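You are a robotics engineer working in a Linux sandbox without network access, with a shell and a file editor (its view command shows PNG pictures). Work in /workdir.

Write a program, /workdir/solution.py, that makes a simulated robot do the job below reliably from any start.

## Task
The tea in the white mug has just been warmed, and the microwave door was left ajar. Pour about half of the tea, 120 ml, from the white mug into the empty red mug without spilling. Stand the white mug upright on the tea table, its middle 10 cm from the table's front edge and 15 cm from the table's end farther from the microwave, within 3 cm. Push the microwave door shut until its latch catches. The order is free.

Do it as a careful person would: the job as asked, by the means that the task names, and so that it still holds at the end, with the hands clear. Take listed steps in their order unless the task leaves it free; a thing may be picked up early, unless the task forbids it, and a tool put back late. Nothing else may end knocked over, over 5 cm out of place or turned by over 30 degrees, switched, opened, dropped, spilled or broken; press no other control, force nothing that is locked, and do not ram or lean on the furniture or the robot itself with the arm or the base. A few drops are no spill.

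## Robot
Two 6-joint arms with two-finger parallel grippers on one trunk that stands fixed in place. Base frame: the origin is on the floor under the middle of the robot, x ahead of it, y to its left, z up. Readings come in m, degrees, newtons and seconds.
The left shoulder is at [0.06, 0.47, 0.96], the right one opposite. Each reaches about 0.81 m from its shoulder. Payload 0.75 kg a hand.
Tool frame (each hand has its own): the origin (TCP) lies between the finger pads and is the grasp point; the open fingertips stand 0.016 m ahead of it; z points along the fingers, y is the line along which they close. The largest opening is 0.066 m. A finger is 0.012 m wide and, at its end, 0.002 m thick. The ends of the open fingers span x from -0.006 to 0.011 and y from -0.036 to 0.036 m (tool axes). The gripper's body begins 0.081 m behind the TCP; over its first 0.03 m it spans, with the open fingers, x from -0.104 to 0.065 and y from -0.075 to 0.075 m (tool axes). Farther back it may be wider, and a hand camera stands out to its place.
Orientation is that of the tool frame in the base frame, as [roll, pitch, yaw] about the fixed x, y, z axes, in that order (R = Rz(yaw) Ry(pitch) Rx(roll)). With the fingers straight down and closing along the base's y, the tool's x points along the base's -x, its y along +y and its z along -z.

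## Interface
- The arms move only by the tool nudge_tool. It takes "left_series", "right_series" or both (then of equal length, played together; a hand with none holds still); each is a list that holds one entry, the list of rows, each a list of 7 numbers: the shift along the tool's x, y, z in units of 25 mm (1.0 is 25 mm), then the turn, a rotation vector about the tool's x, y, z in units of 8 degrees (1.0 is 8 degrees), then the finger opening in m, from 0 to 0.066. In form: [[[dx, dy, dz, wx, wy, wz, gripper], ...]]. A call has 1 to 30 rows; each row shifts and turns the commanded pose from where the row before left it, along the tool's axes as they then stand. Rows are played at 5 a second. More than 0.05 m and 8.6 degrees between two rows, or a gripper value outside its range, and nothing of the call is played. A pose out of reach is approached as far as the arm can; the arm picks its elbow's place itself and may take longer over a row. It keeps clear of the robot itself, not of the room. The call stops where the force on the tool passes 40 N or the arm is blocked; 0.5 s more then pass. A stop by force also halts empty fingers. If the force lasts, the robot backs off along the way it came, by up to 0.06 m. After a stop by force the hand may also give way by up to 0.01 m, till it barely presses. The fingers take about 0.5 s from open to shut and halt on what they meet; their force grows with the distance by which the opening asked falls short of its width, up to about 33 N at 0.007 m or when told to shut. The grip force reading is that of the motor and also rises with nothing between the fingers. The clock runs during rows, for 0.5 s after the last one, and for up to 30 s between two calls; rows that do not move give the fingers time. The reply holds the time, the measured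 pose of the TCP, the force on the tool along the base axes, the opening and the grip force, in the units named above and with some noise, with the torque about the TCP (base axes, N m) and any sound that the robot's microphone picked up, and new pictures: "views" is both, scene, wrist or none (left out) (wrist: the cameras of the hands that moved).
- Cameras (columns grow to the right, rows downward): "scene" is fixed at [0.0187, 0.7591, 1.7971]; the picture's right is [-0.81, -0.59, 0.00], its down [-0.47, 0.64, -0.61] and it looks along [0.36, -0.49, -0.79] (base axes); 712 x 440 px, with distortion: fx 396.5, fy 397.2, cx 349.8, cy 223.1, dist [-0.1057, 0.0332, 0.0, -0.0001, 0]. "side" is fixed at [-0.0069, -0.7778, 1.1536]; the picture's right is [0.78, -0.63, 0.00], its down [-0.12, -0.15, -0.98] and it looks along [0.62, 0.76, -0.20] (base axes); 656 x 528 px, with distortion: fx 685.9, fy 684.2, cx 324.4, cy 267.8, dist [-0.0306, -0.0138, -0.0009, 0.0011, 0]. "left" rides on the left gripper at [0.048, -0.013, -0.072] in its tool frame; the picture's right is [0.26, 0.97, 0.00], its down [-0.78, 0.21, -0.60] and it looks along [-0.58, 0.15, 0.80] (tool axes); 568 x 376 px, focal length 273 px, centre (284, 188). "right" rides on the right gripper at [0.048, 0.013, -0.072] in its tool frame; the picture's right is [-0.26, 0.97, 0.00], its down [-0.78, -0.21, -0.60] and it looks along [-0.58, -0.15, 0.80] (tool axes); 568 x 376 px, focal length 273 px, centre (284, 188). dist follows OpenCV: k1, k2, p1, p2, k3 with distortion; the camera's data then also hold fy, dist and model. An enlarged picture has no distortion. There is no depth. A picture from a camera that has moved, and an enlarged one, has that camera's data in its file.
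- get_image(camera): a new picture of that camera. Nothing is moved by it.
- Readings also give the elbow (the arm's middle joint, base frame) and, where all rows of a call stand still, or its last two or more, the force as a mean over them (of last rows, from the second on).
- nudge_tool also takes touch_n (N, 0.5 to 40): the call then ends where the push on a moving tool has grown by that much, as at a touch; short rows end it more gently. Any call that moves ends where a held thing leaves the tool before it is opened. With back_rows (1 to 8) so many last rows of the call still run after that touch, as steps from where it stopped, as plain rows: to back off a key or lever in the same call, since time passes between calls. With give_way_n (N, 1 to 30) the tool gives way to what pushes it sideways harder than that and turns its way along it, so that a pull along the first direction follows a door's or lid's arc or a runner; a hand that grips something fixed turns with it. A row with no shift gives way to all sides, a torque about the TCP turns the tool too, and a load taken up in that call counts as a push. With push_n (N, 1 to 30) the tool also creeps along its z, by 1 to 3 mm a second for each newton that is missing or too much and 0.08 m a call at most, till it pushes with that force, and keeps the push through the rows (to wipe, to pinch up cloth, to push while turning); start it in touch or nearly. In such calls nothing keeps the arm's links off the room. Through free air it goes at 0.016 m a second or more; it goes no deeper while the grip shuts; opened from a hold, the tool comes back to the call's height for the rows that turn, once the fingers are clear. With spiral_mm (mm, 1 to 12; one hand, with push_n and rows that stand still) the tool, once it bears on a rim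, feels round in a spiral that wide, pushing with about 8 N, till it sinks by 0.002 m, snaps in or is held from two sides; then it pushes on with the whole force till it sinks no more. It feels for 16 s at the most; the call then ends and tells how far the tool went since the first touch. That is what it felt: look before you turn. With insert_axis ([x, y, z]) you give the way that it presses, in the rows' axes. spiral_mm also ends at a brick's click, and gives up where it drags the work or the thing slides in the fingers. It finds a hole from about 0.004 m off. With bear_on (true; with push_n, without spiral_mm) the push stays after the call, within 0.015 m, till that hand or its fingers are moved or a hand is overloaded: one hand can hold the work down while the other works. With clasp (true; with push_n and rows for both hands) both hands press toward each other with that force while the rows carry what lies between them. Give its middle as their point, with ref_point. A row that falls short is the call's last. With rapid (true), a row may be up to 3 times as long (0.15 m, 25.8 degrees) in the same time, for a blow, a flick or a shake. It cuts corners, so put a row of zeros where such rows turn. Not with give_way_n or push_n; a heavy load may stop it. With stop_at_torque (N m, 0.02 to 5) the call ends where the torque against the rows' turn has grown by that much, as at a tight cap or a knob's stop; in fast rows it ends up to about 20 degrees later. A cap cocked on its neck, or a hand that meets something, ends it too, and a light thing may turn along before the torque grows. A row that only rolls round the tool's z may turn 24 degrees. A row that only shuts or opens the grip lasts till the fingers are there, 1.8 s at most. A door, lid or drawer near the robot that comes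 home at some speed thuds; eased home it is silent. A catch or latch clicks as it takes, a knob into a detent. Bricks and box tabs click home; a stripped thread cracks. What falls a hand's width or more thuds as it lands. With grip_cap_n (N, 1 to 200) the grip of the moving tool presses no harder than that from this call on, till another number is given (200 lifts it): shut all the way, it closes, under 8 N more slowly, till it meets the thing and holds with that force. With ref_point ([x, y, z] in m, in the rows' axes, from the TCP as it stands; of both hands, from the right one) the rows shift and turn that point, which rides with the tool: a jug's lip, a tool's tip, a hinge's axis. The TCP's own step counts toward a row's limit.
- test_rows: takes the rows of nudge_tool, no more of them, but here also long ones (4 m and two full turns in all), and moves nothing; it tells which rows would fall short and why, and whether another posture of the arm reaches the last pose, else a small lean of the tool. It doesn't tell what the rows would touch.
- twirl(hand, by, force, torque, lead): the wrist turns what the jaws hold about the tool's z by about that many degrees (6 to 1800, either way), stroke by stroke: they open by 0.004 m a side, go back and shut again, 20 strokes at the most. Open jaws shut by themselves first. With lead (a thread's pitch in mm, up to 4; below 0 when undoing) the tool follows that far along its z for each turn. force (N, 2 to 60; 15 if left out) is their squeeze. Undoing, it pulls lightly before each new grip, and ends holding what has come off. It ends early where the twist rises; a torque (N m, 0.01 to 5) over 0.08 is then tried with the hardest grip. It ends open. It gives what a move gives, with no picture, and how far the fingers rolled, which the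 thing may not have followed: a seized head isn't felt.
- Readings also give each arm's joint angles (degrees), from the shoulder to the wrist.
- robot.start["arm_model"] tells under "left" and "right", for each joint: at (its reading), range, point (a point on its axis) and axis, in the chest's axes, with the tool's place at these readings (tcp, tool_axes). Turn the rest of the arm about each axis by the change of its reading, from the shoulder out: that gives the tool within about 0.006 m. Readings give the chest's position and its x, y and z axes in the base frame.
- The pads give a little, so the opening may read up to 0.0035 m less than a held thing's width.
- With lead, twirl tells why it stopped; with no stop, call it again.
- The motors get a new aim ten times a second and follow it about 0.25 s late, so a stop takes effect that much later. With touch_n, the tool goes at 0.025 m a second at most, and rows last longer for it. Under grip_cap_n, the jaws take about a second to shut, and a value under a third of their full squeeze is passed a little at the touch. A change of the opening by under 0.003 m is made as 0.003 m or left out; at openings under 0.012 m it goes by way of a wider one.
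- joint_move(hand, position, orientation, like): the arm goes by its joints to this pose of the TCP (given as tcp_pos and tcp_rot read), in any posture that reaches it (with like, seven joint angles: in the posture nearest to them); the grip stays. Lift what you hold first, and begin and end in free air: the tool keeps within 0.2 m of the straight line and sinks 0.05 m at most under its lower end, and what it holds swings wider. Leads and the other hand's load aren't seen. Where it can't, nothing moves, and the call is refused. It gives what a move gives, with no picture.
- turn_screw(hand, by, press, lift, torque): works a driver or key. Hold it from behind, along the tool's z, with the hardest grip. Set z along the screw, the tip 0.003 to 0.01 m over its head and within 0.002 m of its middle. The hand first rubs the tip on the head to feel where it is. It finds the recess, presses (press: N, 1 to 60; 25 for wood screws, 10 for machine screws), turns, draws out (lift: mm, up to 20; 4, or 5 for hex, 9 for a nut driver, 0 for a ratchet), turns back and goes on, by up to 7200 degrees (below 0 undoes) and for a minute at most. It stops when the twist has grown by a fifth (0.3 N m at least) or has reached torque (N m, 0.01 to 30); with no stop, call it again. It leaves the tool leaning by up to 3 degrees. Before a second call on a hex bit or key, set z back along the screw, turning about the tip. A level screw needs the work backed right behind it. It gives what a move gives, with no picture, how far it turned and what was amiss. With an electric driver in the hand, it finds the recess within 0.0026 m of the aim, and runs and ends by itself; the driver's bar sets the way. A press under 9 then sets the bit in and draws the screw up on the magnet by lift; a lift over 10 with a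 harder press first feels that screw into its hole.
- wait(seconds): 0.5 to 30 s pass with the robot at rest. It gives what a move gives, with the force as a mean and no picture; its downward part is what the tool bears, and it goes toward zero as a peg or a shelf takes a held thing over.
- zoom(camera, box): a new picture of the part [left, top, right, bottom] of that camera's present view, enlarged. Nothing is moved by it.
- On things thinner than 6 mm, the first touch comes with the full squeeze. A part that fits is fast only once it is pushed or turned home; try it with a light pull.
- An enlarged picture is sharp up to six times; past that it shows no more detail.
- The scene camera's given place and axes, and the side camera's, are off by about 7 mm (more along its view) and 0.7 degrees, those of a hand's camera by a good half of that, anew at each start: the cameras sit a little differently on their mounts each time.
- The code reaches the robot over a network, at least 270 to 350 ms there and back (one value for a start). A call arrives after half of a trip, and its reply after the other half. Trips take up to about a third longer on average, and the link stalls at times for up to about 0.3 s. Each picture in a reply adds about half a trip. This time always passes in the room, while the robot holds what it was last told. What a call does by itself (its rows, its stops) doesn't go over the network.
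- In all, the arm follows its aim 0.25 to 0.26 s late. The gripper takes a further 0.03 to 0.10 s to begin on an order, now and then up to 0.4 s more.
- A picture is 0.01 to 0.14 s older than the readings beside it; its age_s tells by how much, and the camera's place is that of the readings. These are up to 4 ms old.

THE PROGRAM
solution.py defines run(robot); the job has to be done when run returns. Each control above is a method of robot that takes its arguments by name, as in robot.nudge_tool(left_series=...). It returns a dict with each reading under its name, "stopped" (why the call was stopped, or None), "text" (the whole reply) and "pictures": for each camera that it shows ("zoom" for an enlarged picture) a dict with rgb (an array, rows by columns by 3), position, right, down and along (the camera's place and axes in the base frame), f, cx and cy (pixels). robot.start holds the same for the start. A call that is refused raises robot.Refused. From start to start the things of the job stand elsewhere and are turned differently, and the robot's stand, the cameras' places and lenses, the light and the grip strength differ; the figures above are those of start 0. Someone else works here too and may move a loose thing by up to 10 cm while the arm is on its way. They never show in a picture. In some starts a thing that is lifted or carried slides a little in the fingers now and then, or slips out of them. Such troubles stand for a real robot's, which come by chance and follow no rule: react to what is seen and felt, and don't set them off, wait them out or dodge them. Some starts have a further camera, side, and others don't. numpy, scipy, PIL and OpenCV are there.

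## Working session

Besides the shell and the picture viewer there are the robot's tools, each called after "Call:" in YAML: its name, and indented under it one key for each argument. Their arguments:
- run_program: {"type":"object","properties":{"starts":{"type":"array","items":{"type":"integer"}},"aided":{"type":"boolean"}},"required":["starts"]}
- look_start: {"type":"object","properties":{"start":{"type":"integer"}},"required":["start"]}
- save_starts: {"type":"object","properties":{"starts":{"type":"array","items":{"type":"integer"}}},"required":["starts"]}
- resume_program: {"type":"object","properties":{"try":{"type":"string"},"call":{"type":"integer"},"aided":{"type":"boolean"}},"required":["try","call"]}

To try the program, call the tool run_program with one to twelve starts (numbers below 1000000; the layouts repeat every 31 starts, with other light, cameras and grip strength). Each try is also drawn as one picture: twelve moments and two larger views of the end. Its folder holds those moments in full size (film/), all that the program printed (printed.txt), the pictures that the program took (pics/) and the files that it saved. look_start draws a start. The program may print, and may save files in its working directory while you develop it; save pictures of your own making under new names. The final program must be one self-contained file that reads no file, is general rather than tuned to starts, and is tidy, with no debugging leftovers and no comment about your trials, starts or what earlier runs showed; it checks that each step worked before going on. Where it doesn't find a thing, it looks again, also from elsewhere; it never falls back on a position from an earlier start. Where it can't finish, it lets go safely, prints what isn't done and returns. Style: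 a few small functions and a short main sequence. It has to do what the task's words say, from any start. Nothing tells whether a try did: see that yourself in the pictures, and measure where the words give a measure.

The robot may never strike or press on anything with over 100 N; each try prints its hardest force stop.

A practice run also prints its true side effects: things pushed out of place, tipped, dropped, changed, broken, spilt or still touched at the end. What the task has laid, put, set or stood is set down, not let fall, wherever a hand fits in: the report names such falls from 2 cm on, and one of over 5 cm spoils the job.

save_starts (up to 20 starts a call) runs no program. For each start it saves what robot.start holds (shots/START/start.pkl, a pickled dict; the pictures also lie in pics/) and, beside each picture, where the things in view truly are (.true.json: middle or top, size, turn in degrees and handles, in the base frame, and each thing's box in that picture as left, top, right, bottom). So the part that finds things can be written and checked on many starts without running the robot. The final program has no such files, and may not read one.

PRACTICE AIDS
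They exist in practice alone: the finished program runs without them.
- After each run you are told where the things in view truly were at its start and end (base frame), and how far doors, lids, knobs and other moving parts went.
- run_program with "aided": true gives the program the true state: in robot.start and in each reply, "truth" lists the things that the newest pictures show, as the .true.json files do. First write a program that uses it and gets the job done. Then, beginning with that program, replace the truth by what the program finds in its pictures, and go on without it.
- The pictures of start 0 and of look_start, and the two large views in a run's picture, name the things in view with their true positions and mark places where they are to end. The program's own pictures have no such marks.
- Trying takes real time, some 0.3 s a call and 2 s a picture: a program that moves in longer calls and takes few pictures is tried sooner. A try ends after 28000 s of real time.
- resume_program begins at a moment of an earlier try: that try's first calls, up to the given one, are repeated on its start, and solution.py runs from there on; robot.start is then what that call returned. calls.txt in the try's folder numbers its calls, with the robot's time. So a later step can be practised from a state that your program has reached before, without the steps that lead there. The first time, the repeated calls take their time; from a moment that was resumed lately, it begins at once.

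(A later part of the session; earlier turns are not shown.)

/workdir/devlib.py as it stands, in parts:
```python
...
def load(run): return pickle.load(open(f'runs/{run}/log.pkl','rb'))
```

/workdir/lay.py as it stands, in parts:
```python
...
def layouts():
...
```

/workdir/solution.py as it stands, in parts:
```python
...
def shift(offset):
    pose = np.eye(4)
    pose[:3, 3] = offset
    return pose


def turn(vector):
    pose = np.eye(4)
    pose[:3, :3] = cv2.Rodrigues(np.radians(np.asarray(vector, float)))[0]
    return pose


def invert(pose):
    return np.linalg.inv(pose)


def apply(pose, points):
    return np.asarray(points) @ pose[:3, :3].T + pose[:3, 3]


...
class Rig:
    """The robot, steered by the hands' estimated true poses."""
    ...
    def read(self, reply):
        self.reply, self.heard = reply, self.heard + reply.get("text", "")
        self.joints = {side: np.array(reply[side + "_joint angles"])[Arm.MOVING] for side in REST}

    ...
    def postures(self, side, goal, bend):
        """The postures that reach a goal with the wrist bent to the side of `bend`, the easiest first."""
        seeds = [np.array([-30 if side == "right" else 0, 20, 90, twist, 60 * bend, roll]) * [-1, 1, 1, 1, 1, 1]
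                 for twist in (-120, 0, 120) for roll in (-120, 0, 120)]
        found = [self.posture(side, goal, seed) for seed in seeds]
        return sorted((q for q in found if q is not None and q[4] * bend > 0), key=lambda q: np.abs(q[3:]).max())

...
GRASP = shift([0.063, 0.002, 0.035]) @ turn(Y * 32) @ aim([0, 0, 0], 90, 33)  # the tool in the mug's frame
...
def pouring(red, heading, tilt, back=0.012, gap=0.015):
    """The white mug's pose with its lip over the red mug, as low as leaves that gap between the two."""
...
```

```bash
cd /workdir; ls runs; ls runs/008*; grep -v " mv " runs/008*/notes.txt | cut -c1-220; cat runs/008*/printed.txt | tail -20; cat lay.py t11.py devlib.py mont.py
```

```text
003_start0
004_start7
005_start7
006_start7
007_start0
007_start18
007_start2
007_start5
007_start9
008_start0
calls.txt
film
film.png
log.pkl
notes.txt
ov000.jpg
ov001.jpg
ov002.jpg
ov003.jpg
ov004.jpg
ov005.jpg
ov006.jpg
ov007.jpg
ov008.jpg
ov009.jpg
ov010.jpg
ov011.jpg
ov012.jpg
ov013.jpg
ov014.jpg
ov015.jpg
ov016.jpg
ov017.jpg
ov018.jpg
ov019.jpg
ov020.jpg
ov021.jpg
ov022.jpg
ov023.jpg
ov024.jpg
ov025.jpg
ov026.jpg
ov027.jpg
ov028.jpg
ov029.jpg
ov030.jpg
ov031.jpg
ov032.jpg
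ov033.jpg
ov034.jpg
ov035.jpg
ov036.jpg
ov037.jpg
ov038.jpg
ov039.jpg
ov040.jpg
ov041.jpg
ov042.jpg
ov043.jpg
ov044.jpg
ov045.jpg
pics
printed.txt
solution.py
[0] match 0 fingers 1.00 0.93 [-0.0021  0.0008  0.0024  0.1447  0.074  -0.1956] 
[0] match 1 fingers 1.00 0.92 [-0.0019 -0.0027  0.0119 -0.0202 -0.0421  0.085 ] 
[2] match 2 table 0.70 0.94 [0.4446 0.5025 0.78   0.     0.     1.213 ] 
[4] match 3 table 0.42 0.99 [0.444  0.5021 0.78   0.     0.     0.7707] 
[6] match 4 table 0.44 0.89 [0.4465 0.5011 0.78   0.     0.     1.2601] 
[6] match 5 door 0.85 0.85 [  0.6518   0.1416   0.78     0.       0.     -19.465 ] 
[12] time: 23.8 [5.8, 7.2, 1.0] stopped in row 3 (right hand): the force on the tool passed its limit at 59 N (the readings are from after the stop); the commanded pose is now the measured one [-0.0]
[12] eft_tcp_rot: [-179.7, -0.1, 119.5]
left_force: [4.3, -0.3, 3.3]
left_torque: [0.01, 0.4, 0.01]
left_finger_gap: 0.0659
left_grip_force: 0.1
left_joint angles: [9.6, 9.3, 0.0, 78.1, 0.1, 92.9, -51.0]
left_elbow: [0.1661, 0.4518, 1.246]
right_tcp_pos: [0.6099, -0.0535, 0.9792]
right_tcp_rot: [161.7, 76.6, 167.5]
right_force: [5.8, 7.2, 1.0]
right_torque: [-0.02, 0.0, 0.26]
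right_finger_gap: 0.0004
right_grip_force: 0.8
right_joint angles: [48.0, 44.4, 0.0, 67.0, -95.4, 40.6, 112.4]
right_elbow: [0.229, -0.2821, 1.133]
right joints allow a turn about the tool's z of: [60.0, -280.0]
chest position: [0.0002, -0.0, 0.9599]
chest axes: [[1.0, 0.0001, 0.0001], [-0.0001, 1.0, 0.0], [-0.0001, 0.0, 1.0]]
stops so far: 1, the hardest at 59 N
stopped in row 3 (right hand): the force on the tool passed its limit at 59 N (the readings are from after the stop); the commanded pose is now the measured one
[16] match 6 table 0.44 0.88 [0.4471 0.5004 0.78   0.     0.     0.9905] 
[16] match 7 door 0.80 0.77 [0.6436 0.1343 0.78   0.     0.     1.5189] 
[16] door after -0.7224
[18] match 8 table 0.30 0.97 [0.446  0.5012 0.78   0.     0.     0.6693] 
[18] match 9 white 1.00 0.88 [0.5557 0.2087 0.78   0.     0.     0.6693] 
[18] match 10 white 0.97 0.90 [   0.5559    0.2087    0.78      0.        0.     -178.2228] 
[20] match 11 white 1.00 0.82 [   0.5567    0.2066    0.78      0.        0.     -179.3502] 
[20] level 12 white 59.5 step 25.73
[22] match 13 table 0.69 0.88 [ 0.4508  0.5005  0.78    0.      0.     -0.2292] 
[22] match 14 red 1.00 0.75 [ 0.4867  0.0684  0.78    0.      0.     -0.2292] 
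[22] match 15 red 1.00 0.71 [  0.4864   0.0682   0.78     0.       0.     -36.4282] 
[23] heading 85
[24] match 16 table 0.75 0.84 [ 0.4504  0.4992  0.78    0.      0.     -0.1765] 
[24] match 17 red 1.00 0.68 [  0.4861   0.068    0.78     0.       0.     -36.5985] 
[25] match 18 red 1.00 0.74 [  0.486    0.0675   0.78     0.       0.     -36.1852] 
[25] level 19 red 62.5 step 4.49
[30] match 20 white 0.82 0.85 [   0.5585    0.2051    0.7796    0.        0.     -178.7303] 
[32] match 21 white 0.77 0.72 [   0.5602    0.204     0.7808    0.        0.     -179.8749] 
[41] gap 0.0086 33.5
[47] match 22 held 0.96 0.81 [   0.4402    0.0712    0.9053    2.0973   -6.618  -170.197 ] [ 0.0007 -0.008   0.0044 -0.7603  6.2855 -0.3984]
[47] tea 203.5 44.57 65.86
[49] match 23 held 0.93 0.72 [   0.3879    0.0596    0.8837   -3.6952   38.1652 -166.0787] [-0.0004 -0.0137  0.0029 -2.3637  4.3239  4.3678]
[51] match 24 held 0.94 0.76 [   0.3896    0.0487    0.8889   -6.9958   39.9275 -169.7914] [ 0.0001 -0.0124  0.003  -2.3685  4.1812  4.7752]
[53] level 25 red 63.25 step 5.215
[53] tilt 40.57 40.61 None
[55] match 26 held 0.95 0.77 [   0.3854    0.0521    0.885    -7.0898   43.555  -169.5661] [ 0.     -0.0126  0.0026 -2.407   3.987   5.1964]
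[57] level 27 red 62.75 step 5.419
[57] tilt 43.57 44.18 None
[59] match 28 held 0.94 0.79 [   0.3833    0.0512    0.8887   -8.0643   46.0617 -169.8242] [ 0.0007 -0.0127  0.0027 -2.5114  3.9081  5.2375]
[61] level 29 red 64 step 5.061
[61] tilt 46.57 46.81 None
[63] match 30 held 0.96 0.77 [   0.3835    0.05      0.8893   -8.2242   48.5549 -169.9802] [ 0.001  -0.0126  0.0037 -2.6257  3.9614  5.2313]
[65] level 31 red 64 step 5.312
[65] tilt 49.57 49.18 None
[67] match 32 held 0.97 0.79 [   0.3799    0.0489    0.8899   -8.7594   51.7348 -170.0014] [ 0.0013 -0.0122  0.003  -2.6624  3.8861  5.4188]
[69] level 33 red 66.5 step 5.073
[69] tilt 52.57 52.52 None
[71] match 34 held 1.00 0.77 [   0.3789    0.0504    0.8919   -9.1985   54.555  -169.8937] [ 0.001  -0.0126  0.0038 -2.8198  3.9094  5.3996]
[73] level 35 red 64.75 step 4.868
[73] tilt 55.57 55.26 None
[75] match 36 held 1.00 0.77 [   0.3755    0.0479    0.8951   -9.6336   57.9301 -170.078 ] [ 0.0015 -0.0123  0.0029 -2.9404  3.6941  5.7026]
[77] level 37 red 64.5 step 5.696
[77] tilt 58.57 58.7 None
[79] match 38 held 1.00 0.77 [   0.376     0.0477    0.8963  -10.5699   60.828  -170.3103] [ 0.0017 -0.0119  0.0031 -2.9503  3.8526  5.3669]
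[81] level 39 red 14.75 step 6.245
[81] tilt 61.57 61.83 None
[83] match 40 held 1.00 0.75 [   0.3749    0.0491    0.8983  -10.7953   63.3898 -169.7147] [ 0.0021 -0.0116  0.0027 -2.9332  3.9607  5.6693]
[85] level 41 red 17.5 step 6.616
[85] tilt 64.57 64.37 None
[87] match 42 held 1.00 0.81 [   0.4418    0.0614    0.8922    0.5535   -0.1248 -169.0196] [ 0.0013 -0.0136  0.0046 -3.7113  4.677   6.0438]
[89] level 43 red 16.25 step 12.57
[89] poured 39
[91] down 0.8063 0.801 [-0.2, 1.8, 1.8]
[92] down 0.801 0.7942 [4.3, -0.1, 2.2]
[93] down 0.7942 0.7856 [2.3, 0.2, 0.8]
[94] down 0.7856 0.7808 [-13.9, -1.3, 7.0]
[95] down 0.7808 0.7801 [-14.1, -0.1, 11.1]
[100] match 44 table 0.83 0.66 [ 0.4501  0.5013  0.78    0.      0.     -0.2434] 
[100] match 45 white 1.00 0.90 [   0.5652    0.3531    0.78      0.        0.     -172.7382] 
[100] placed [ 0.1058 -0.1492  0.    ]
import json,glob,numpy as np,pickle
def layouts():
    out={}
    for s in range(31):
        L=[t for f in glob.glob(f'shots/{s}/pics/*.true.json') for t in json.load(open(f))['things']]
        ms={tuple(t['centre']):t['yaw'] for t in L if t['name']=='mug' and t['centre'][2]<0.9}
        ms=sorted(ms.items(),key=lambda m:-m[0][1]); pv=[t['pivot'] for t in L if t['name']=='microwave door']; tb=([t['top'] for t in L if t['name']=='tea table'] or [[pv[0][0]-0.084,pv[0][1]-0.078]])[0]
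        ax=[np.r_[np.array(c[:2])-0.019*np.array([np.cos(np.radians(y)),np.sin(np.radians(y))]),0.78,0,0,y] for c,y in ms]
        if len(ax)==2: out[s]=(ax[0],ax[1],np.array([tb[0]-0.11,tb[1]+0.45,0.78,0,0,0]))
    return out
from devlib import *
from lay import layouts
import sys
exec(open('solution.py').read())
class R: start=pickle.load(open('shots/0/start.pkl','rb'))
rig=Rig(R); w=rig.world
pitch=float(sys.argv[1]); GRASP = shift([0.063, 0.002, 0.035]) @ turn(Y * 32) @ aim([0, 0, 0], 90, pitch)
grip=invert(GRASP) @ shift(GRASP[:3, 3]) @ turn(-6 * Y) @ shift(-GRASP[:3, 3]); hold=invert(grip)
for s,(W,Rd,T) in layouts().items():
    W,Rd,T=map(pose_of,(W,Rd,T)); P=rig.postures('left',W@GRASP,-1)
    if not P: print(s,'no grasp'); continue
    rig.joints['left']=P[0]; o=''
    for h in (-10,0,10,20,30,40):
        poses=[shift(.125*Z)@W]+[pouring(Rd,h,t,0) for t in (0,15,30,45,60,75)]
        path=rig.route('left',[p@hold for p in poses],0.02,4)
        o+=f'  {h}:'+('   --   ' if path is None else f'{np.array(path)[:,4].max():4.0f}/{np.array(path)[:,2].min():3.0f}')
    print(s,W[:2,3].round(2),Rd[:2,3].round(2),round(T[0,3],2),'q4',P[0][2].round(),o)
import pickle, numpy as np, cv2, time
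np.set_printoptions(precision=4, suppress=True, linewidth=200)
from mont import mont
OV=[]
def overlay(w,view,name,state,label=''):
    im=(cv2.cvtColor(view.lab,cv2.COLOR_Lab2RGB)[:,:,::-1]*255).clip(0,255).astype(np.uint8)
    im=cv2.resize(im,None,fx=2,fy=2); m=cv2.resize(view.covered,None,fx=2,fy=2)>0; im[m]=(im[m]*0.7+[60,0,0]).clip(0,255)
    px,n,_=w.trace(view,name,state)
    for u,d in zip(px,n):
        if np.abs(u).max()<3000:
            cv2.circle(im,tuple(np.round(u*2+.5).astype(int)),1,(255,0,255),-1); cv2.line(im,tuple(np.round(u*2+.5+d*3).astype(int)),tuple(np.round(u*2+.5+d*6).astype(int)),(0,255,255),1)
    cv2.putText(im,label,(10,740),0,1.0,(0,0,0),6); cv2.putText(im,label,(10,740),0,1.0,(255,255,255),2)
    return im
def load(run): return pickle.load(open(f'runs/{run}/log.pkl','rb'))
import sys,cv2,numpy as np
def mont(files,out,cols=3,w=None,labels=None):
    ims=[cv2.imread(f) if isinstance(f,str) else f for f in files]
    if w: ims=[cv2.resize(i,(w,int(i.shape[0]*w/i.shape[1])),interpolation=cv2.INTER_AREA if w<i.shape[1] else cv2.INTER_CUBIC) for i in ims]
    H=max(i.shape[0] for i in ims);W=max(i.shape[1] for i in ims)
    rows=(len(ims)+cols-1)//cols
    M=np.zeros((rows*H,cols*W,3),np.uint8)
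    for k,i in enumerate(ims):
        r,c=divmod(k,cols);M[r*H:r*H+i.shape[0],c*W:c*W+i.shape[1]]=i
        lab=labels[k] if labels else (files[k][-32:] if isinstance(files[k],str) else str(k))
        cv2.putText(M,lab,(c*W+4,r*H+14),0,0.5,(0,0,0),3);cv2.putText(M,lab,(c*W+4,r*H+14),0,0.5,(0,255,255),1)
    cv2.imwrite(out,M)
if __name__=='__main__':
    mont(sys.argv[4:],sys.argv[1],int(sys.argv[2]),int(sys.argv[3]) or None)
```

View /workdir/start0/pics/000_scene.png

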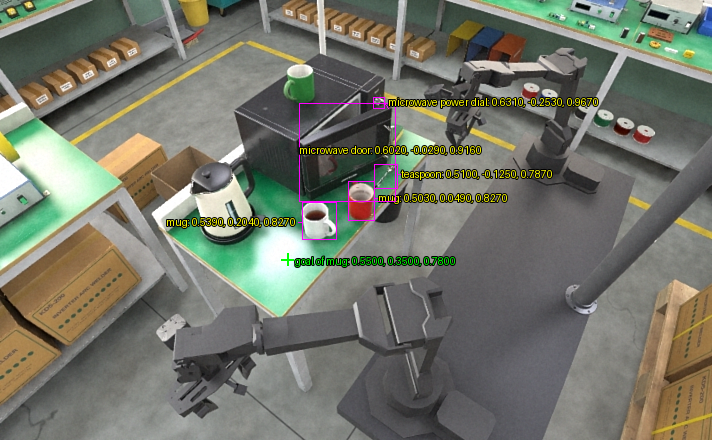

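```bash
cd /workdir; OMP_NUM_THREADS=1 python - <<'E'
from lay import layouts
import numpy as np, json, glob
for s,(W,R,T) in layouts().items():
    L=[t for f in glob.glob(f'shots/{s}/pics/*.true.json') for t in json.load(open(f))['things']]
    sp=[t['centre'] for t in L if t['name']=='teaspoon']
    print(s,'W',W[:2].round(3),round(W[5]),'R',R[:2].round(3),round(R[5]),'T',T[:2].round(2),'Wrel',(W-T)[:2].round(3),'Rrel',(R-T)[:2].round(3),'spoon',(np.array(sp[0][:2])-T[:2]).round(2) if sp else '')
E
cat runs/008*/calls.txt | head -20
```

```text
0 W [0.558 0.204] -180 R [0.488 0.06 ] -36 T [0.45 0.5 ] Wrel [ 0.108 -0.296] Rrel [ 0.038 -0.44 ] spoon [ 0.06 -0.62]
1 W [0.517 0.325] -180 R [0.55  0.107] -75 T [0.45 0.5 ] Wrel [ 0.067 -0.175] Rrel [ 0.1   -0.393] spoon [ 0.06 -0.6 ]
2 W [0.539 0.268] -180 R [0.545 0.079] 46 T [0.45 0.45] Wrel [ 0.089 -0.182] Rrel [ 0.095 -0.371] spoon [ 0.06 -0.61]
3 W [0.545 0.192] 180 R [0.486 0.03 ] -14 T [0.45 0.5 ] Wrel [ 0.095 -0.308] Rrel [ 0.036 -0.47 ] spoon [ 0.06 -0.69]
4 W [0.52 0.23] -180 R [0.498 0.067] -21 T [0.45 0.5 ] Wrel [ 0.07 -0.27] Rrel [ 0.048 -0.433] spoon [ 0.06 -0.62]
5 W [0.566 0.023] 180 R [ 0.514 -0.112] -173 T [0.45 0.4 ] Wrel [ 0.116 -0.377] Rrel [ 0.064 -0.512] spoon 
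6 W [0.566 0.238] 180 R [0.572 0.138] -98 T [0.45 0.5 ] Wrel [ 0.116 -0.262] Rrel [ 0.122 -0.362] spoon [ 0.06 -0.67]
7 W [0.553 0.212] 180 R [ 0.496 -0.043] -23 T [0.45 0.4 ] Wrel [ 0.103 -0.188] Rrel [ 0.046 -0.443] spoon [ 0.06 -0.6 ]
8 W [0.551 0.165] -180 R [0.544 0.063] -168 T [0.45 0.5 ] Wrel [ 0.101 -0.335] Rrel [ 0.094 -0.437] spoon [ 0.06 -0.64]
9 W [0.567 0.394] 180 R [0.582 0.154] -153 T [0.5 0.5] Wrel [ 0.067 -0.106] Rrel [ 0.082 -0.346] spoon 
10 W [0.576 0.288] -180 R [0.524 0.104] 59 T [0.45 0.45] Wrel [ 0.126 -0.162] Rrel [ 0.074 -0.346] spoon [ 0.06 -0.56]
11 W [0.614 0.126] -180 R [0.587 0.022] -110 T [0.5 0.5] Wrel [ 0.114 -0.374] Rrel [ 0.087 -0.478] spoon [ 0.06 -0.67]
12 W [0.606 0.265] 180 R [0.597 0.106] 103 T [0.5 0.5] Wrel [ 0.106 -0.235] Rrel [ 0.097 -0.394] spoon [ 0.06 -0.66]
13 W [0.559 0.207] -180 R [0.504 0.07 ] -6 T [0.45 0.45] Wrel [ 0.109 -0.243] Rrel [ 0.054 -0.38 ] spoon [ 0.06 -0.59]
14 W [0.53  0.217] 180 R [0.553 0.057] 25 T [0.45 0.45] Wrel [ 0.08  -0.233] Rrel [ 0.103 -0.393] spoon [ 0.06 -0.57]
15 W [0.55  0.229] 180 R [0.503 0.095] 28 T [0.45 0.45] Wrel [ 0.1   -0.221] Rrel [ 0.053 -0.355] spoon [ 0.06 -0.57]
16 W [0.529 0.275] 180 R [0.516 0.124] 93 T [0.45 0.5 ] Wrel [ 0.079 -0.225] Rrel [ 0.066 -0.376] spoon [ 0.06 -0.66]
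17 W [0.571 0.245] 180 R [ 0.564 -0.009] 64 T [0.45 0.4 ] Wrel [ 0.121 -0.155] Rrel [ 0.114 -0.409] spoon [ 0.06 -0.58]
18 W [0.55  0.285] 180 R [0.577 0.111] 43 T [0.45 0.45] Wrel [ 0.1   -0.165] Rrel [ 0.127 -0.339] spoon [ 0.09 -0.53]
19 W [0.531 0.262] 180 R [0.505 0.079] 98 T [0.45 0.5 ] Wrel [ 0.081 -0.238] Rrel [ 0.055 -0.421] spoon [ 0.06 -0.62]
20 W [0.545 0.019] 180 R [ 0.525 -0.095] -139 T [0.45 0.4 ] Wrel [ 0.095 -0.381] Rrel [ 0.075 -0.495] spoon [ 0.06 -0.67]
21 W [0.54  0.255] 180 R [0.568 0.04 ] -141 T [0.45 0.45] Wrel [ 0.09  -0.195] Rrel [ 0.118 -0.41 ] spoon [ 0.06 -0.6 ]
22 W [0.539 0.154] 180 R [0.526 0.019] -66 T [0.45 0.45] Wrel [ 0.089 -0.296] Rrel [ 0.076 -0.431] spoon [ 0.06 -0.64]
23 W [0.526 0.18 ] 180 R [0.55  0.028] -154 T [0.45 0.5 ] Wrel [ 0.076 -0.32 ] Rrel [ 0.1   -0.472] spoon [ 0.06 -0.68]
24 W [0.563 0.215] 180 R [0.561 0.094] -103 T [0.45 0.45] Wrel [ 0.113 -0.235] Rrel [ 0.111 -0.356] spoon [ 0.06 -0.57]
25 W [0.619 0.262] 180 R [0.621 0.086] -101 T [0.5 0.5] Wrel [ 0.119 -0.238] Rrel [ 0.121 -0.414] spoon [ 0.06 -0.64]
26 W [0.543 0.22 ] 180 R [0.552 0.079] -76 T [0.45 0.45] Wrel [ 0.093 -0.23 ] Rrel [ 0.102 -0.371] spoon [ 0.06 -0.57]
27 W [0.565 0.204] 180 R [0.521 0.11 ] 180 T [0.45 0.5 ] Wrel [ 0.115 -0.296] Rrel [ 0.071 -0.39 ] spoon [ 0.06 -0.57]
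28 W [0.526 0.215] -180 R [ 0.538 -0.022] -102 T [0.45 0.45] Wrel [ 0.076 -0.235] Rrel [ 0.088 -0.472] spoon [ 0.06 -0.67]
29 W [0.565 0.218] 180 R [0.512 0.045] 15 T [0.45 0.5 ] Wrel [ 0.115 -0.282] Rrel [ 0.062 -0.455] spoon [ 0.06 -0.66]
30 W [0.542 0.248] -180 R [0.486 0.024] -60 T [0.45 0.5 ] Wrel [ 0.092 -0.252] Rrel [ 0.036 -0.476] spoon [ 0.06 -0.68]
1 3.4 s nudge_tool
2 3.7 s get_image
3 7.1 s nudge_tool
4 7.5 s get_image
5 10.1 s nudge_tool
6 10.5 s get_image
7 13.2 s nudge_tool
8 16.9 s nudge_tool
9 18.2 s nudge_tool
10 22.5 s nudge_tool
11 23.8 s nudge_tool
12 24.2 s get_image
13 26.3 s nudge_tool
14 28.6 s nudge_tool
15 31.9 s nudge_tool
16 32.3 s get_image
17 34.1 s nudge_tool
18 34.5 s get_image
19 37.1 s nudge_tool
20 37.5 s zoom
```

```bash
cd /workdir; python mont.py v/m1.png 3 560 runs/008_start0/ov0{12,19,23,31,35,38,39,42,43}.jpg
```

```text
(no output)
```

View /workdir/v/m1.png

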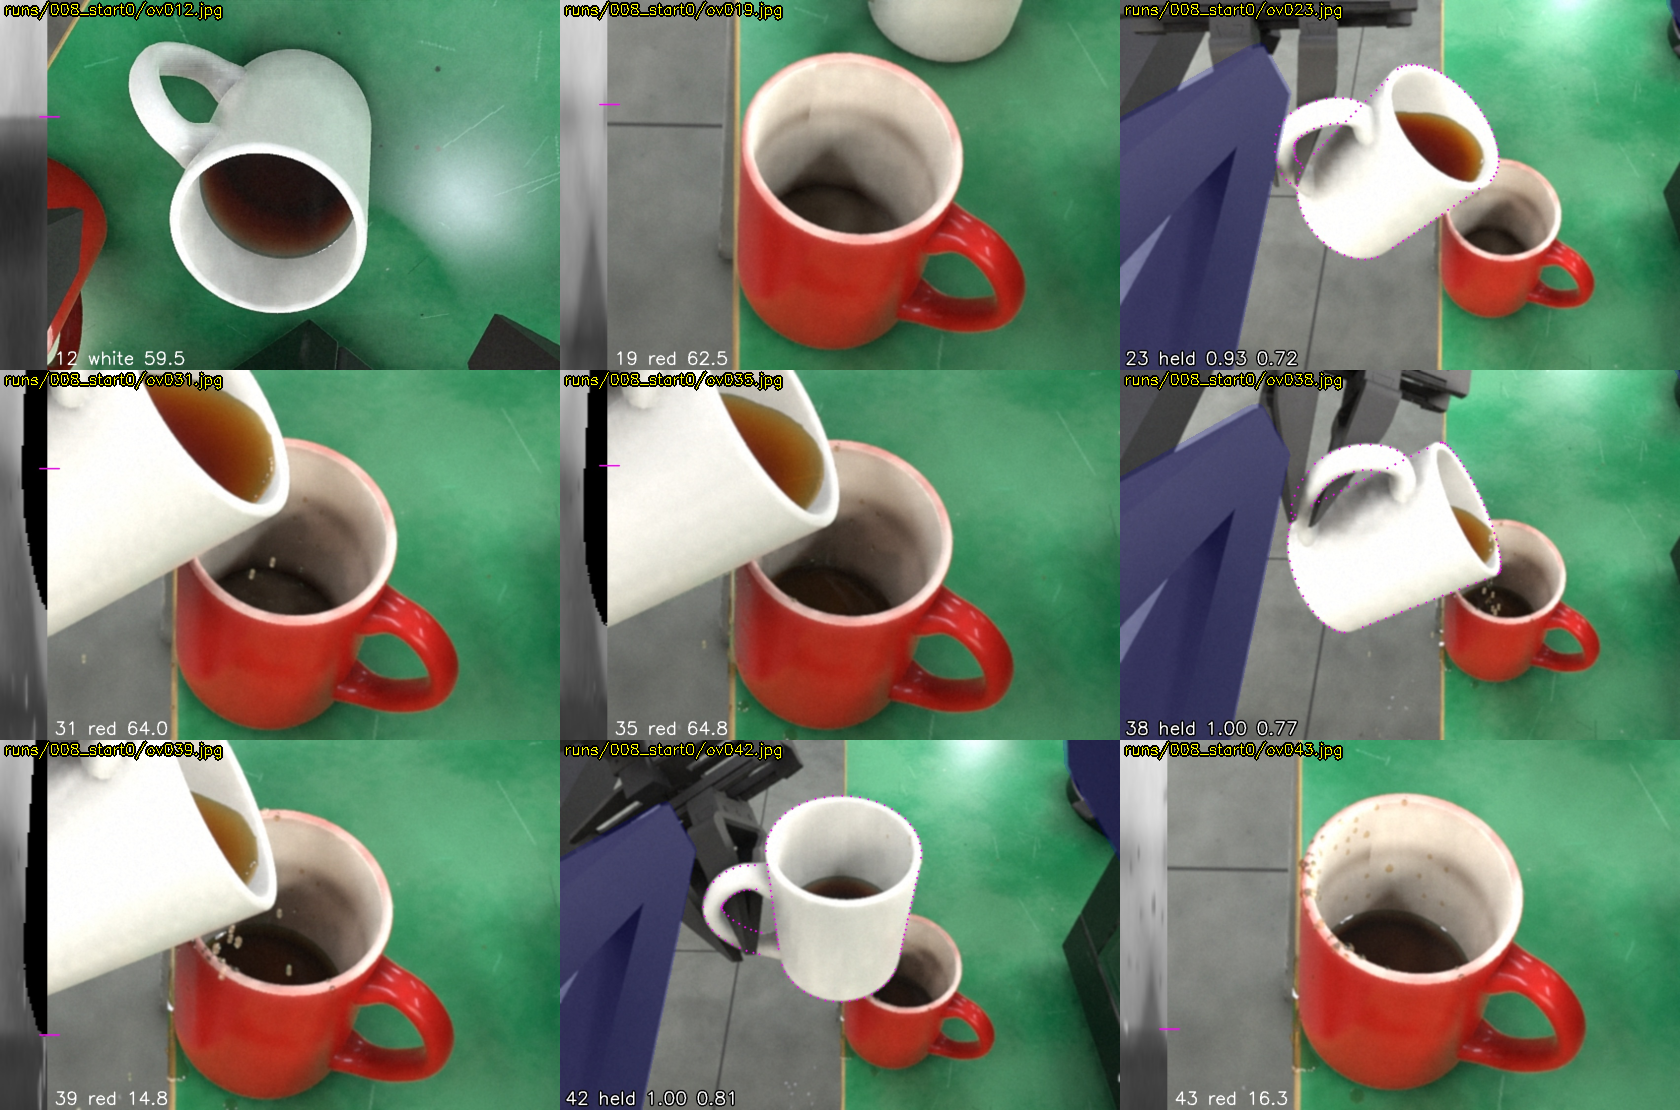

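```bash
cd /workdir; cat > t12.py <<'E'
from devlib import *
from lay import layouts
import sys
exec(open('solution.py').read())
class R: start=pickle.load(open('shots/0/start.pkl','rb'))
rig=Rig(R); w=rig.world
print(w.arms['left'].limits)
grip=invert(GRASP) @ shift(GRASP[:3, 3]) @ turn(-4 * Y) @ shift(-GRASP[:3, 3]); hold=invert(grip)
L=layouts()
for s in (5,20,7,17,25):
    W,Rd,T=map(pose_of,L[s]); q0=rig.postures('left',W@GRASP,-1)[0]
    print('layout',s,q0.round())
    for h in (-20,-10,0,10,20,30,40,50):
        o=''
        for t in (0,15,30,45,60,75):
            P=rig.postures('left',pouring(Rd,h,t,0,0.01)@hold,-1)
            P=sorted(P,key=lambda q:np.abs(q-q0).max())
            o+='        --        ' if not P else f' e{P[0][2]:3.0f} {P[0][3]:4.0f}{P[0][4]:4.0f}{P[0][5]:5.0f}'
        print(f'{h:4d}',o)
S,LOG=load('008_start0')
print([(i,r['heard']) for i,(n,k,r) in enumerate(LOG) if r.get('heard')], LOG[3][2].keys(), LOG[2][2].keys())
E
OMP_NUM_THREADS=1 python t12.py
```

```text
[[-175.  175.]
 [-104.   70.]
 [   2.  178.]
 [-175.  175.]
 [-105.  126.]
 [-175.  175.]]
layout 5 [ 36.  48.  86. -71. -32.  13.]
 -20  e 74 -100 -38   39 e 67 -114 -48   66 e 56 -122 -60   89 e 39 -123 -74  107        --                --        
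 -10  e 77  -93 -26   39 e 71 -113 -35   72 e 62 -122 -48   95 e 50 -123 -60  110 e 24 -122 -76  131        --        
   0  e 76  -87 -13   39 e 72 -119 -23   84 e 64 -126 -36  105 e 55 -125 -48  117 e 40 -122 -61  131        --        
  10  e 72  167  -1  152 e 69 -145 -13  116 e 63 -139 -27  123 e 56 -131 -38  129 e 47 -124 -49  137 e 29 -120 -61  150
  20  e 64  112 -13 -147        --         e 57 -164 -22  155 e 54 -144 -29  147 e 49 -130 -38  147 e 40 -121 -47  153
  30  e 51  118 -27 -149 e 49  143 -26 -161        --                --         e 46 -144 -29  165 e 44 -126 -35  161
  40         --         e 20  142 -45 -159 e 23  156 -42 -158 e 33  171 -32 -158 e 39 -167 -27 -167        --        
  50         --                --                --                --         e 20  172 -36 -142 e 37 -167 -23 -151
layout 20 [ 38.  46.  91. -65. -32.   8.]
 -20  e 75  -99 -40   37 e 69 -114 -49   64 e 58 -121 -62   87 e 41 -123 -75  105        --                --        
 -10  e 79  -92 -28   37 e 73 -112 -36   69 e 64 -121 -49   92 e 52 -122 -61  108 e 28 -121 -76  128        --        
   0  e 79  -84 -15   35 e 74 -115 -24   79 e 67 -124 -37  101 e 58 -123 -49  113 e 43 -121 -62  128        --        
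  10  e 75  -61  -2   20 e 72 -135 -14  106 e 66 -134 -27  118 e 60 -127 -38  123 e 50 -122 -49  133 e 34 -118 -61  147
  20  e 68  106 -11 -142 e 65  169 -12  168 e 61 -159 -21  148 e 58 -139 -29  141 e 52 -127 -38  143 e 43 -119 -48  149
  30  e 56  114 -25 -145 e 54  142 -23 -161        --         e 52 -163 -25  170 e 51 -139 -29  160 e 47 -122 -36  157
  40  e 35  122 -40 -152 e 35  138 -38 -154 e 36  155 -35 -157        --                --                --        
  50         --                --                --                --                --         e 43 -160 -20 -158
layout 7 [ 14.  37. 112. -77. -50.  -2.]
 -20  e 93  -91 -41   24 e 88 -107 -48   53 e 79 -116 -59   76 e 69 -119 -70   92 e 53 -119 -83  110 e 20 -115 -98  137
 -10  e 96  -78 -30   19 e 92 -101 -35   55 e 84 -114 -46   80 e 76 -116 -58   96 e 64 -117 -70  112 e 46 -114 -82  130
   0  e 97  -58 -18    8 e 93  -96 -23   58 e 87 -113 -34   87 e 80 -114 -45  101 e 71 -114 -58  114 e 58 -112 -69  129
  10  e 94  -12 -10  -30 e 91  -97 -10   66 e 86 -118 -22   99 e 82 -115 -34  108 e 75 -113 -45  119 e 66 -110 -57  130
  20  e 89   59 -13  -94 e 86  139  -4 -163 e 83 -142 -13  131 e 81 -122 -22  122 e 77 -113 -34  125 e 71 -107 -44  132
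  30  e 80   88 -23 -117 e 79  117 -16 -134 e 77  164 -13 -169 e 77 -148 -14  154 e 76 -120 -22  138 e 74 -106 -32  136
  40  e 68  102 -35 -127 e 68  119 -28 -131 e 68  140 -23 -140 e 71  166 -15 -154 e 73 -145 -14  169 e 74 -108 -20  144
  50  e 51  112 -48 -134 e 52  123 -42 -132 e 54  134 -35 -130 e 61  144 -24 -127 e 67  166 -14 -137 e 72 -130 -10  171
layout 17 [  9.  38. 109. -83. -52.   1.]
 -20  e 83  -99 -49   30 e 77 -112 -57   55 e 67 -120 -68   78 e 53 -122 -80   95 e 23 -120 -96  120        --        
 -10  e 88  -90 -36   28 e 83 -108 -44   58 e 74 -117 -55   81 e 64 -119 -67   97 e 46 -119 -80  116        --        
   0  e 91  -78 -24   23 e 86 -104 -31   62 e 79 -116 -43   87 e 70 -118 -54  101 e 57 -118 -67  117 e 36 -115 -80  136
  10  e 90  -56 -13    9 e 86 -104 -18   69 e 80 -118 -31   96 e 73 -118 -42  108 e 64 -116 -54  120 e 51 -113 -66  135
  20  e 86   25  -6  -64 e 83 -129  -7  102 e 78 -130 -20  115 e 74 -121 -31  118 e 68 -116 -42  126 e 59 -112 -53  136
  30  e 78   85 -15 -118 e 76  138 -10 -159 e 73 -166 -15  157 e 72 -135 -21  138 e 68 -120 -31  136 e 64 -111 -41  139
  40  e 68  102 -27 -130 e 66  126 -22 -142 e 65  157 -19 -160        --         e 66 -134 -21  155 e 65 -113 -29  146
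  50  e 52  112 -41 -137 e 52  127 -36 -139 e 53  143 -31 -142 e 58  160 -22 -146 e 61 -167 -16 -167 e 64 -124 -18  162
layout 25 [  6.  43.  97. -91. -54.   9.]
 -20  e 80 -105 -60   29 e 74 -115 -68   52 e 63 -121 -79   73 e 48 -123 -90   91        --                --        
 -10  e 88  -97 -48   27 e 83 -110 -55   53 e 73 -118 -66   75 e 61 -121 -77   92 e 41 -120 -91  113        --        
   0  e 93  -86 -36   24 e 88 -105 -42   55 e 80 -116 -53   79 e 70 -118 -65   95 e 55 -118 -77  112 e 29 -115 -91  135
  10  e 95  -72 -24   17 e 91 -100 -29   58 e 84 -114 -41   84 e 76 -116 -52   99 e 65 -116 -64  114 e 48 -114 -77  131
  20  e 94  -45 -13   -1 e 90  -98 -17   64 e 85 -116 -29   93 e 79 -115 -40  105 e 70 -114 -52  118 e 59 -112 -64  131
  30  e 90   28  -9  -67 e 87 -121  -5   94 e 83 -128 -18  113 e 79 -119 -29  115 e 73 -114 -40  123 e 66 -109 -51  132
  40  e 83   79 -17 -111 e 81  125 -10 -145 e 78 -169 -12  160 e 77 -133 -19  136 e 74 -117 -28  132 e 70 -107 -39  136
  50  e 72   98 -28 -125 e 71  120 -22 -135 e 70  150 -18 -153        --         e 72 -131 -18  152 e 71 -108 -27  141
[(9, 'click')] dict_keys(['stopped', 'text', 'taken', 'truth', 'pictures']) dict_keys(['stopped', 'text', 'time', 'left_tcp_pos', 'left_tcp_rot', 'left_force', 'left_torque', 'left_finger_gap', 'left_grip_force', 'left_joint angles', 'left_elbow', 'right_tcp_pos', 'right_tcp_rot', 'right_force', 'right_torque', 'right_finger_gap', 'right_grip_force', 'right_joint angles', 'right_elbow', "left joints allow a turn about the tool's z of", 'chest position', 'chest axes', 'truth', 'pictures'])
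```

```bash
cd /workdir; cat > t13.py <<'E'
from devlib import *
from lay import layouts
import sys, itertools
exec(open('solution.py').read())
class R: start=pickle.load(open('shots/0/start.pkl','rb'))
rig=Rig(R); w=rig.world
grip=invert(GRASP) @ shift(GRASP[:3, 3]) @ turn(-4 * Y) @ shift(-GRASP[:3, 3]); hold=invert(grip)
box=np.array(list(itertools.product(np.linspace(-.104,.065,6),np.linspace(-.075,.075,5),(-.081,-.111))))
wrist=np.array(list(itertools.product((-.04,.04),(-.04,.04),(-.15,-.2))))
for s,l in layouts().items():
    W,Rd,T=map(pose_of,l); o=''
    for h in (0,15,30):
        o+=f'  h{h}:'
        for t in (45,60,75):
            for B in (box,wrist):
                p=apply(invert(T)@pouring(Rd,h,t,-0.003,0.01)@hold,B)
                d=np.linalg.norm(np.maximum(0,np.c_[0.194-p[:,0],p[:,1]+0.372,p[:,2]-0.26]),axis=1).min()
                o+=f'{d*1000:4.0f}'+('/' if B is box else '')
    if l[1][0]-l[2][0]>0.085 or s in(5,20): print(s,(l[1]-l[2])[:2].round(3),o)
print(apply(invert(Rd)@pouring(Rd,15,70,0,0.01)@hold,box[[0,8,50,58]]))
E
OMP_NUM_THREADS=1 python t13.py; python mont.py v/m1.png 2 800 runs/008_start0/film/$(ls runs/008_start0/film | sed -n 8p) runs/008_start0/film/$(ls runs/008_start0/film | sed -n 9p); ls runs/008_start0/film
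```

```text
1 [ 0.1   -0.393]   h0: 113/ 169  72/ 136  27/ 107  h15: 117/ 184  75/ 154  37/ 128  h30: 118/ 196  79/ 169  49/ 147
2 [ 0.095 -0.371]   h0: 121/ 184  77/ 154  39/ 128  h15: 122/ 197  82/ 170  49/ 147  h30: 123/ 207  87/ 183  64/ 164
5 [ 0.064 -0.512]   h0: 149/ 184 105/ 140  59/  92  h15: 153/ 209 110/ 171  70/ 130  h30: 152/ 227 115/ 194  81/ 160
6 [ 0.122 -0.362]   h0:  97/ 169  55/ 142  22/ 122  h15:  98/ 178  60/ 154  38/ 137  h30:  99/ 185  66/ 164  54/ 150
8 [ 0.094 -0.437]   h0: 120/ 159  77/ 121  29/  85  h15: 126/ 181  81/ 145  40/ 111  h30: 124/ 198  86/ 165  52/ 135
11 [ 0.087 -0.478]   h0: 125/ 160  82/ 121  35/  79  h15: 129/ 184  87/ 147  46/ 109  h30: 130/ 204  92/ 170  58/ 136
12 [ 0.097 -0.394]   h0: 115/ 171  74/ 138  29/ 108  h15: 120/ 186  77/ 156  40/ 130  h30: 120/ 198  82/ 171  51/ 149
14 [ 0.103 -0.393]   h0: 110/ 166  69/ 134  25/ 105  h15: 114/ 181  72/ 151  34/ 126  h30: 115/ 193  77/ 166  46/ 145
17 [ 0.114 -0.409]   h0:  99/ 149  59/ 116  11/  86  h15: 104/ 166  62/ 134  23/ 107  h30: 105/ 180  66/ 151  31/ 127
18 [ 0.127 -0.339]   h0: 100/ 182  63/ 158  43/ 142  h15: 100/ 188  69/ 168  59/ 155  h30:  99/ 191  76/ 174  74/ 165
20 [ 0.075 -0.495]   h0: 137/ 172  93/ 131  47/  84  h15: 140/ 196  99/ 159  58/ 121  h30: 143/ 216 103/ 182  70/ 149
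21 [ 0.118 -0.41 ]   h0:  95/ 145  55/ 112   9/  82  h15: 101/ 162  58/ 130  19/ 104  h30: 104/ 177  63/ 147  27/ 123
23 [ 0.1   -0.472]   h0: 112/ 148  71/ 109  23/  70  h15: 119/ 173  75/ 135  34/  97  h30: 120/ 192  80/ 158  45/ 124
24 [ 0.111 -0.356]   h0: 108/ 180  66/ 153  32/ 131  h15: 109/ 190  71/ 166  48/ 148  h30: 109/ 197  77/ 176  64/ 162
25 [ 0.121 -0.414]   h0:  92/ 141  52/ 107   8/  77  h15:  98/ 158  55/ 126  16/  99  h30:  99/ 172  60/ 143  24/ 119
26 [ 0.102 -0.371]   h0: 113/ 178  70/ 149  32/ 123  h15: 115/ 191  74/ 164  43/ 142  h30: 116/ 200  80/ 176  59/ 159
28 [ 0.088 -0.472]   h0: 124/ 159  82/ 121  35/  82  h15: 128/ 184  86/ 147  46/ 109  h30: 129/ 203  91/ 170  57/ 136
[[-0.029  -0.0724  0.3464]
 [ 0.0032  0.0477  0.2625]
 [-0.1384 -0.1251  0.2289]
 [-0.1063 -0.005   0.145 ]]
00_0s.png
01_13s.png
02_24s.png
03_37s.png
04_57s.png
05_68s.png
06_87s.png
07_100s.png
08_118s.png
09_134s.png
10_165s.png
11_177s.png
```

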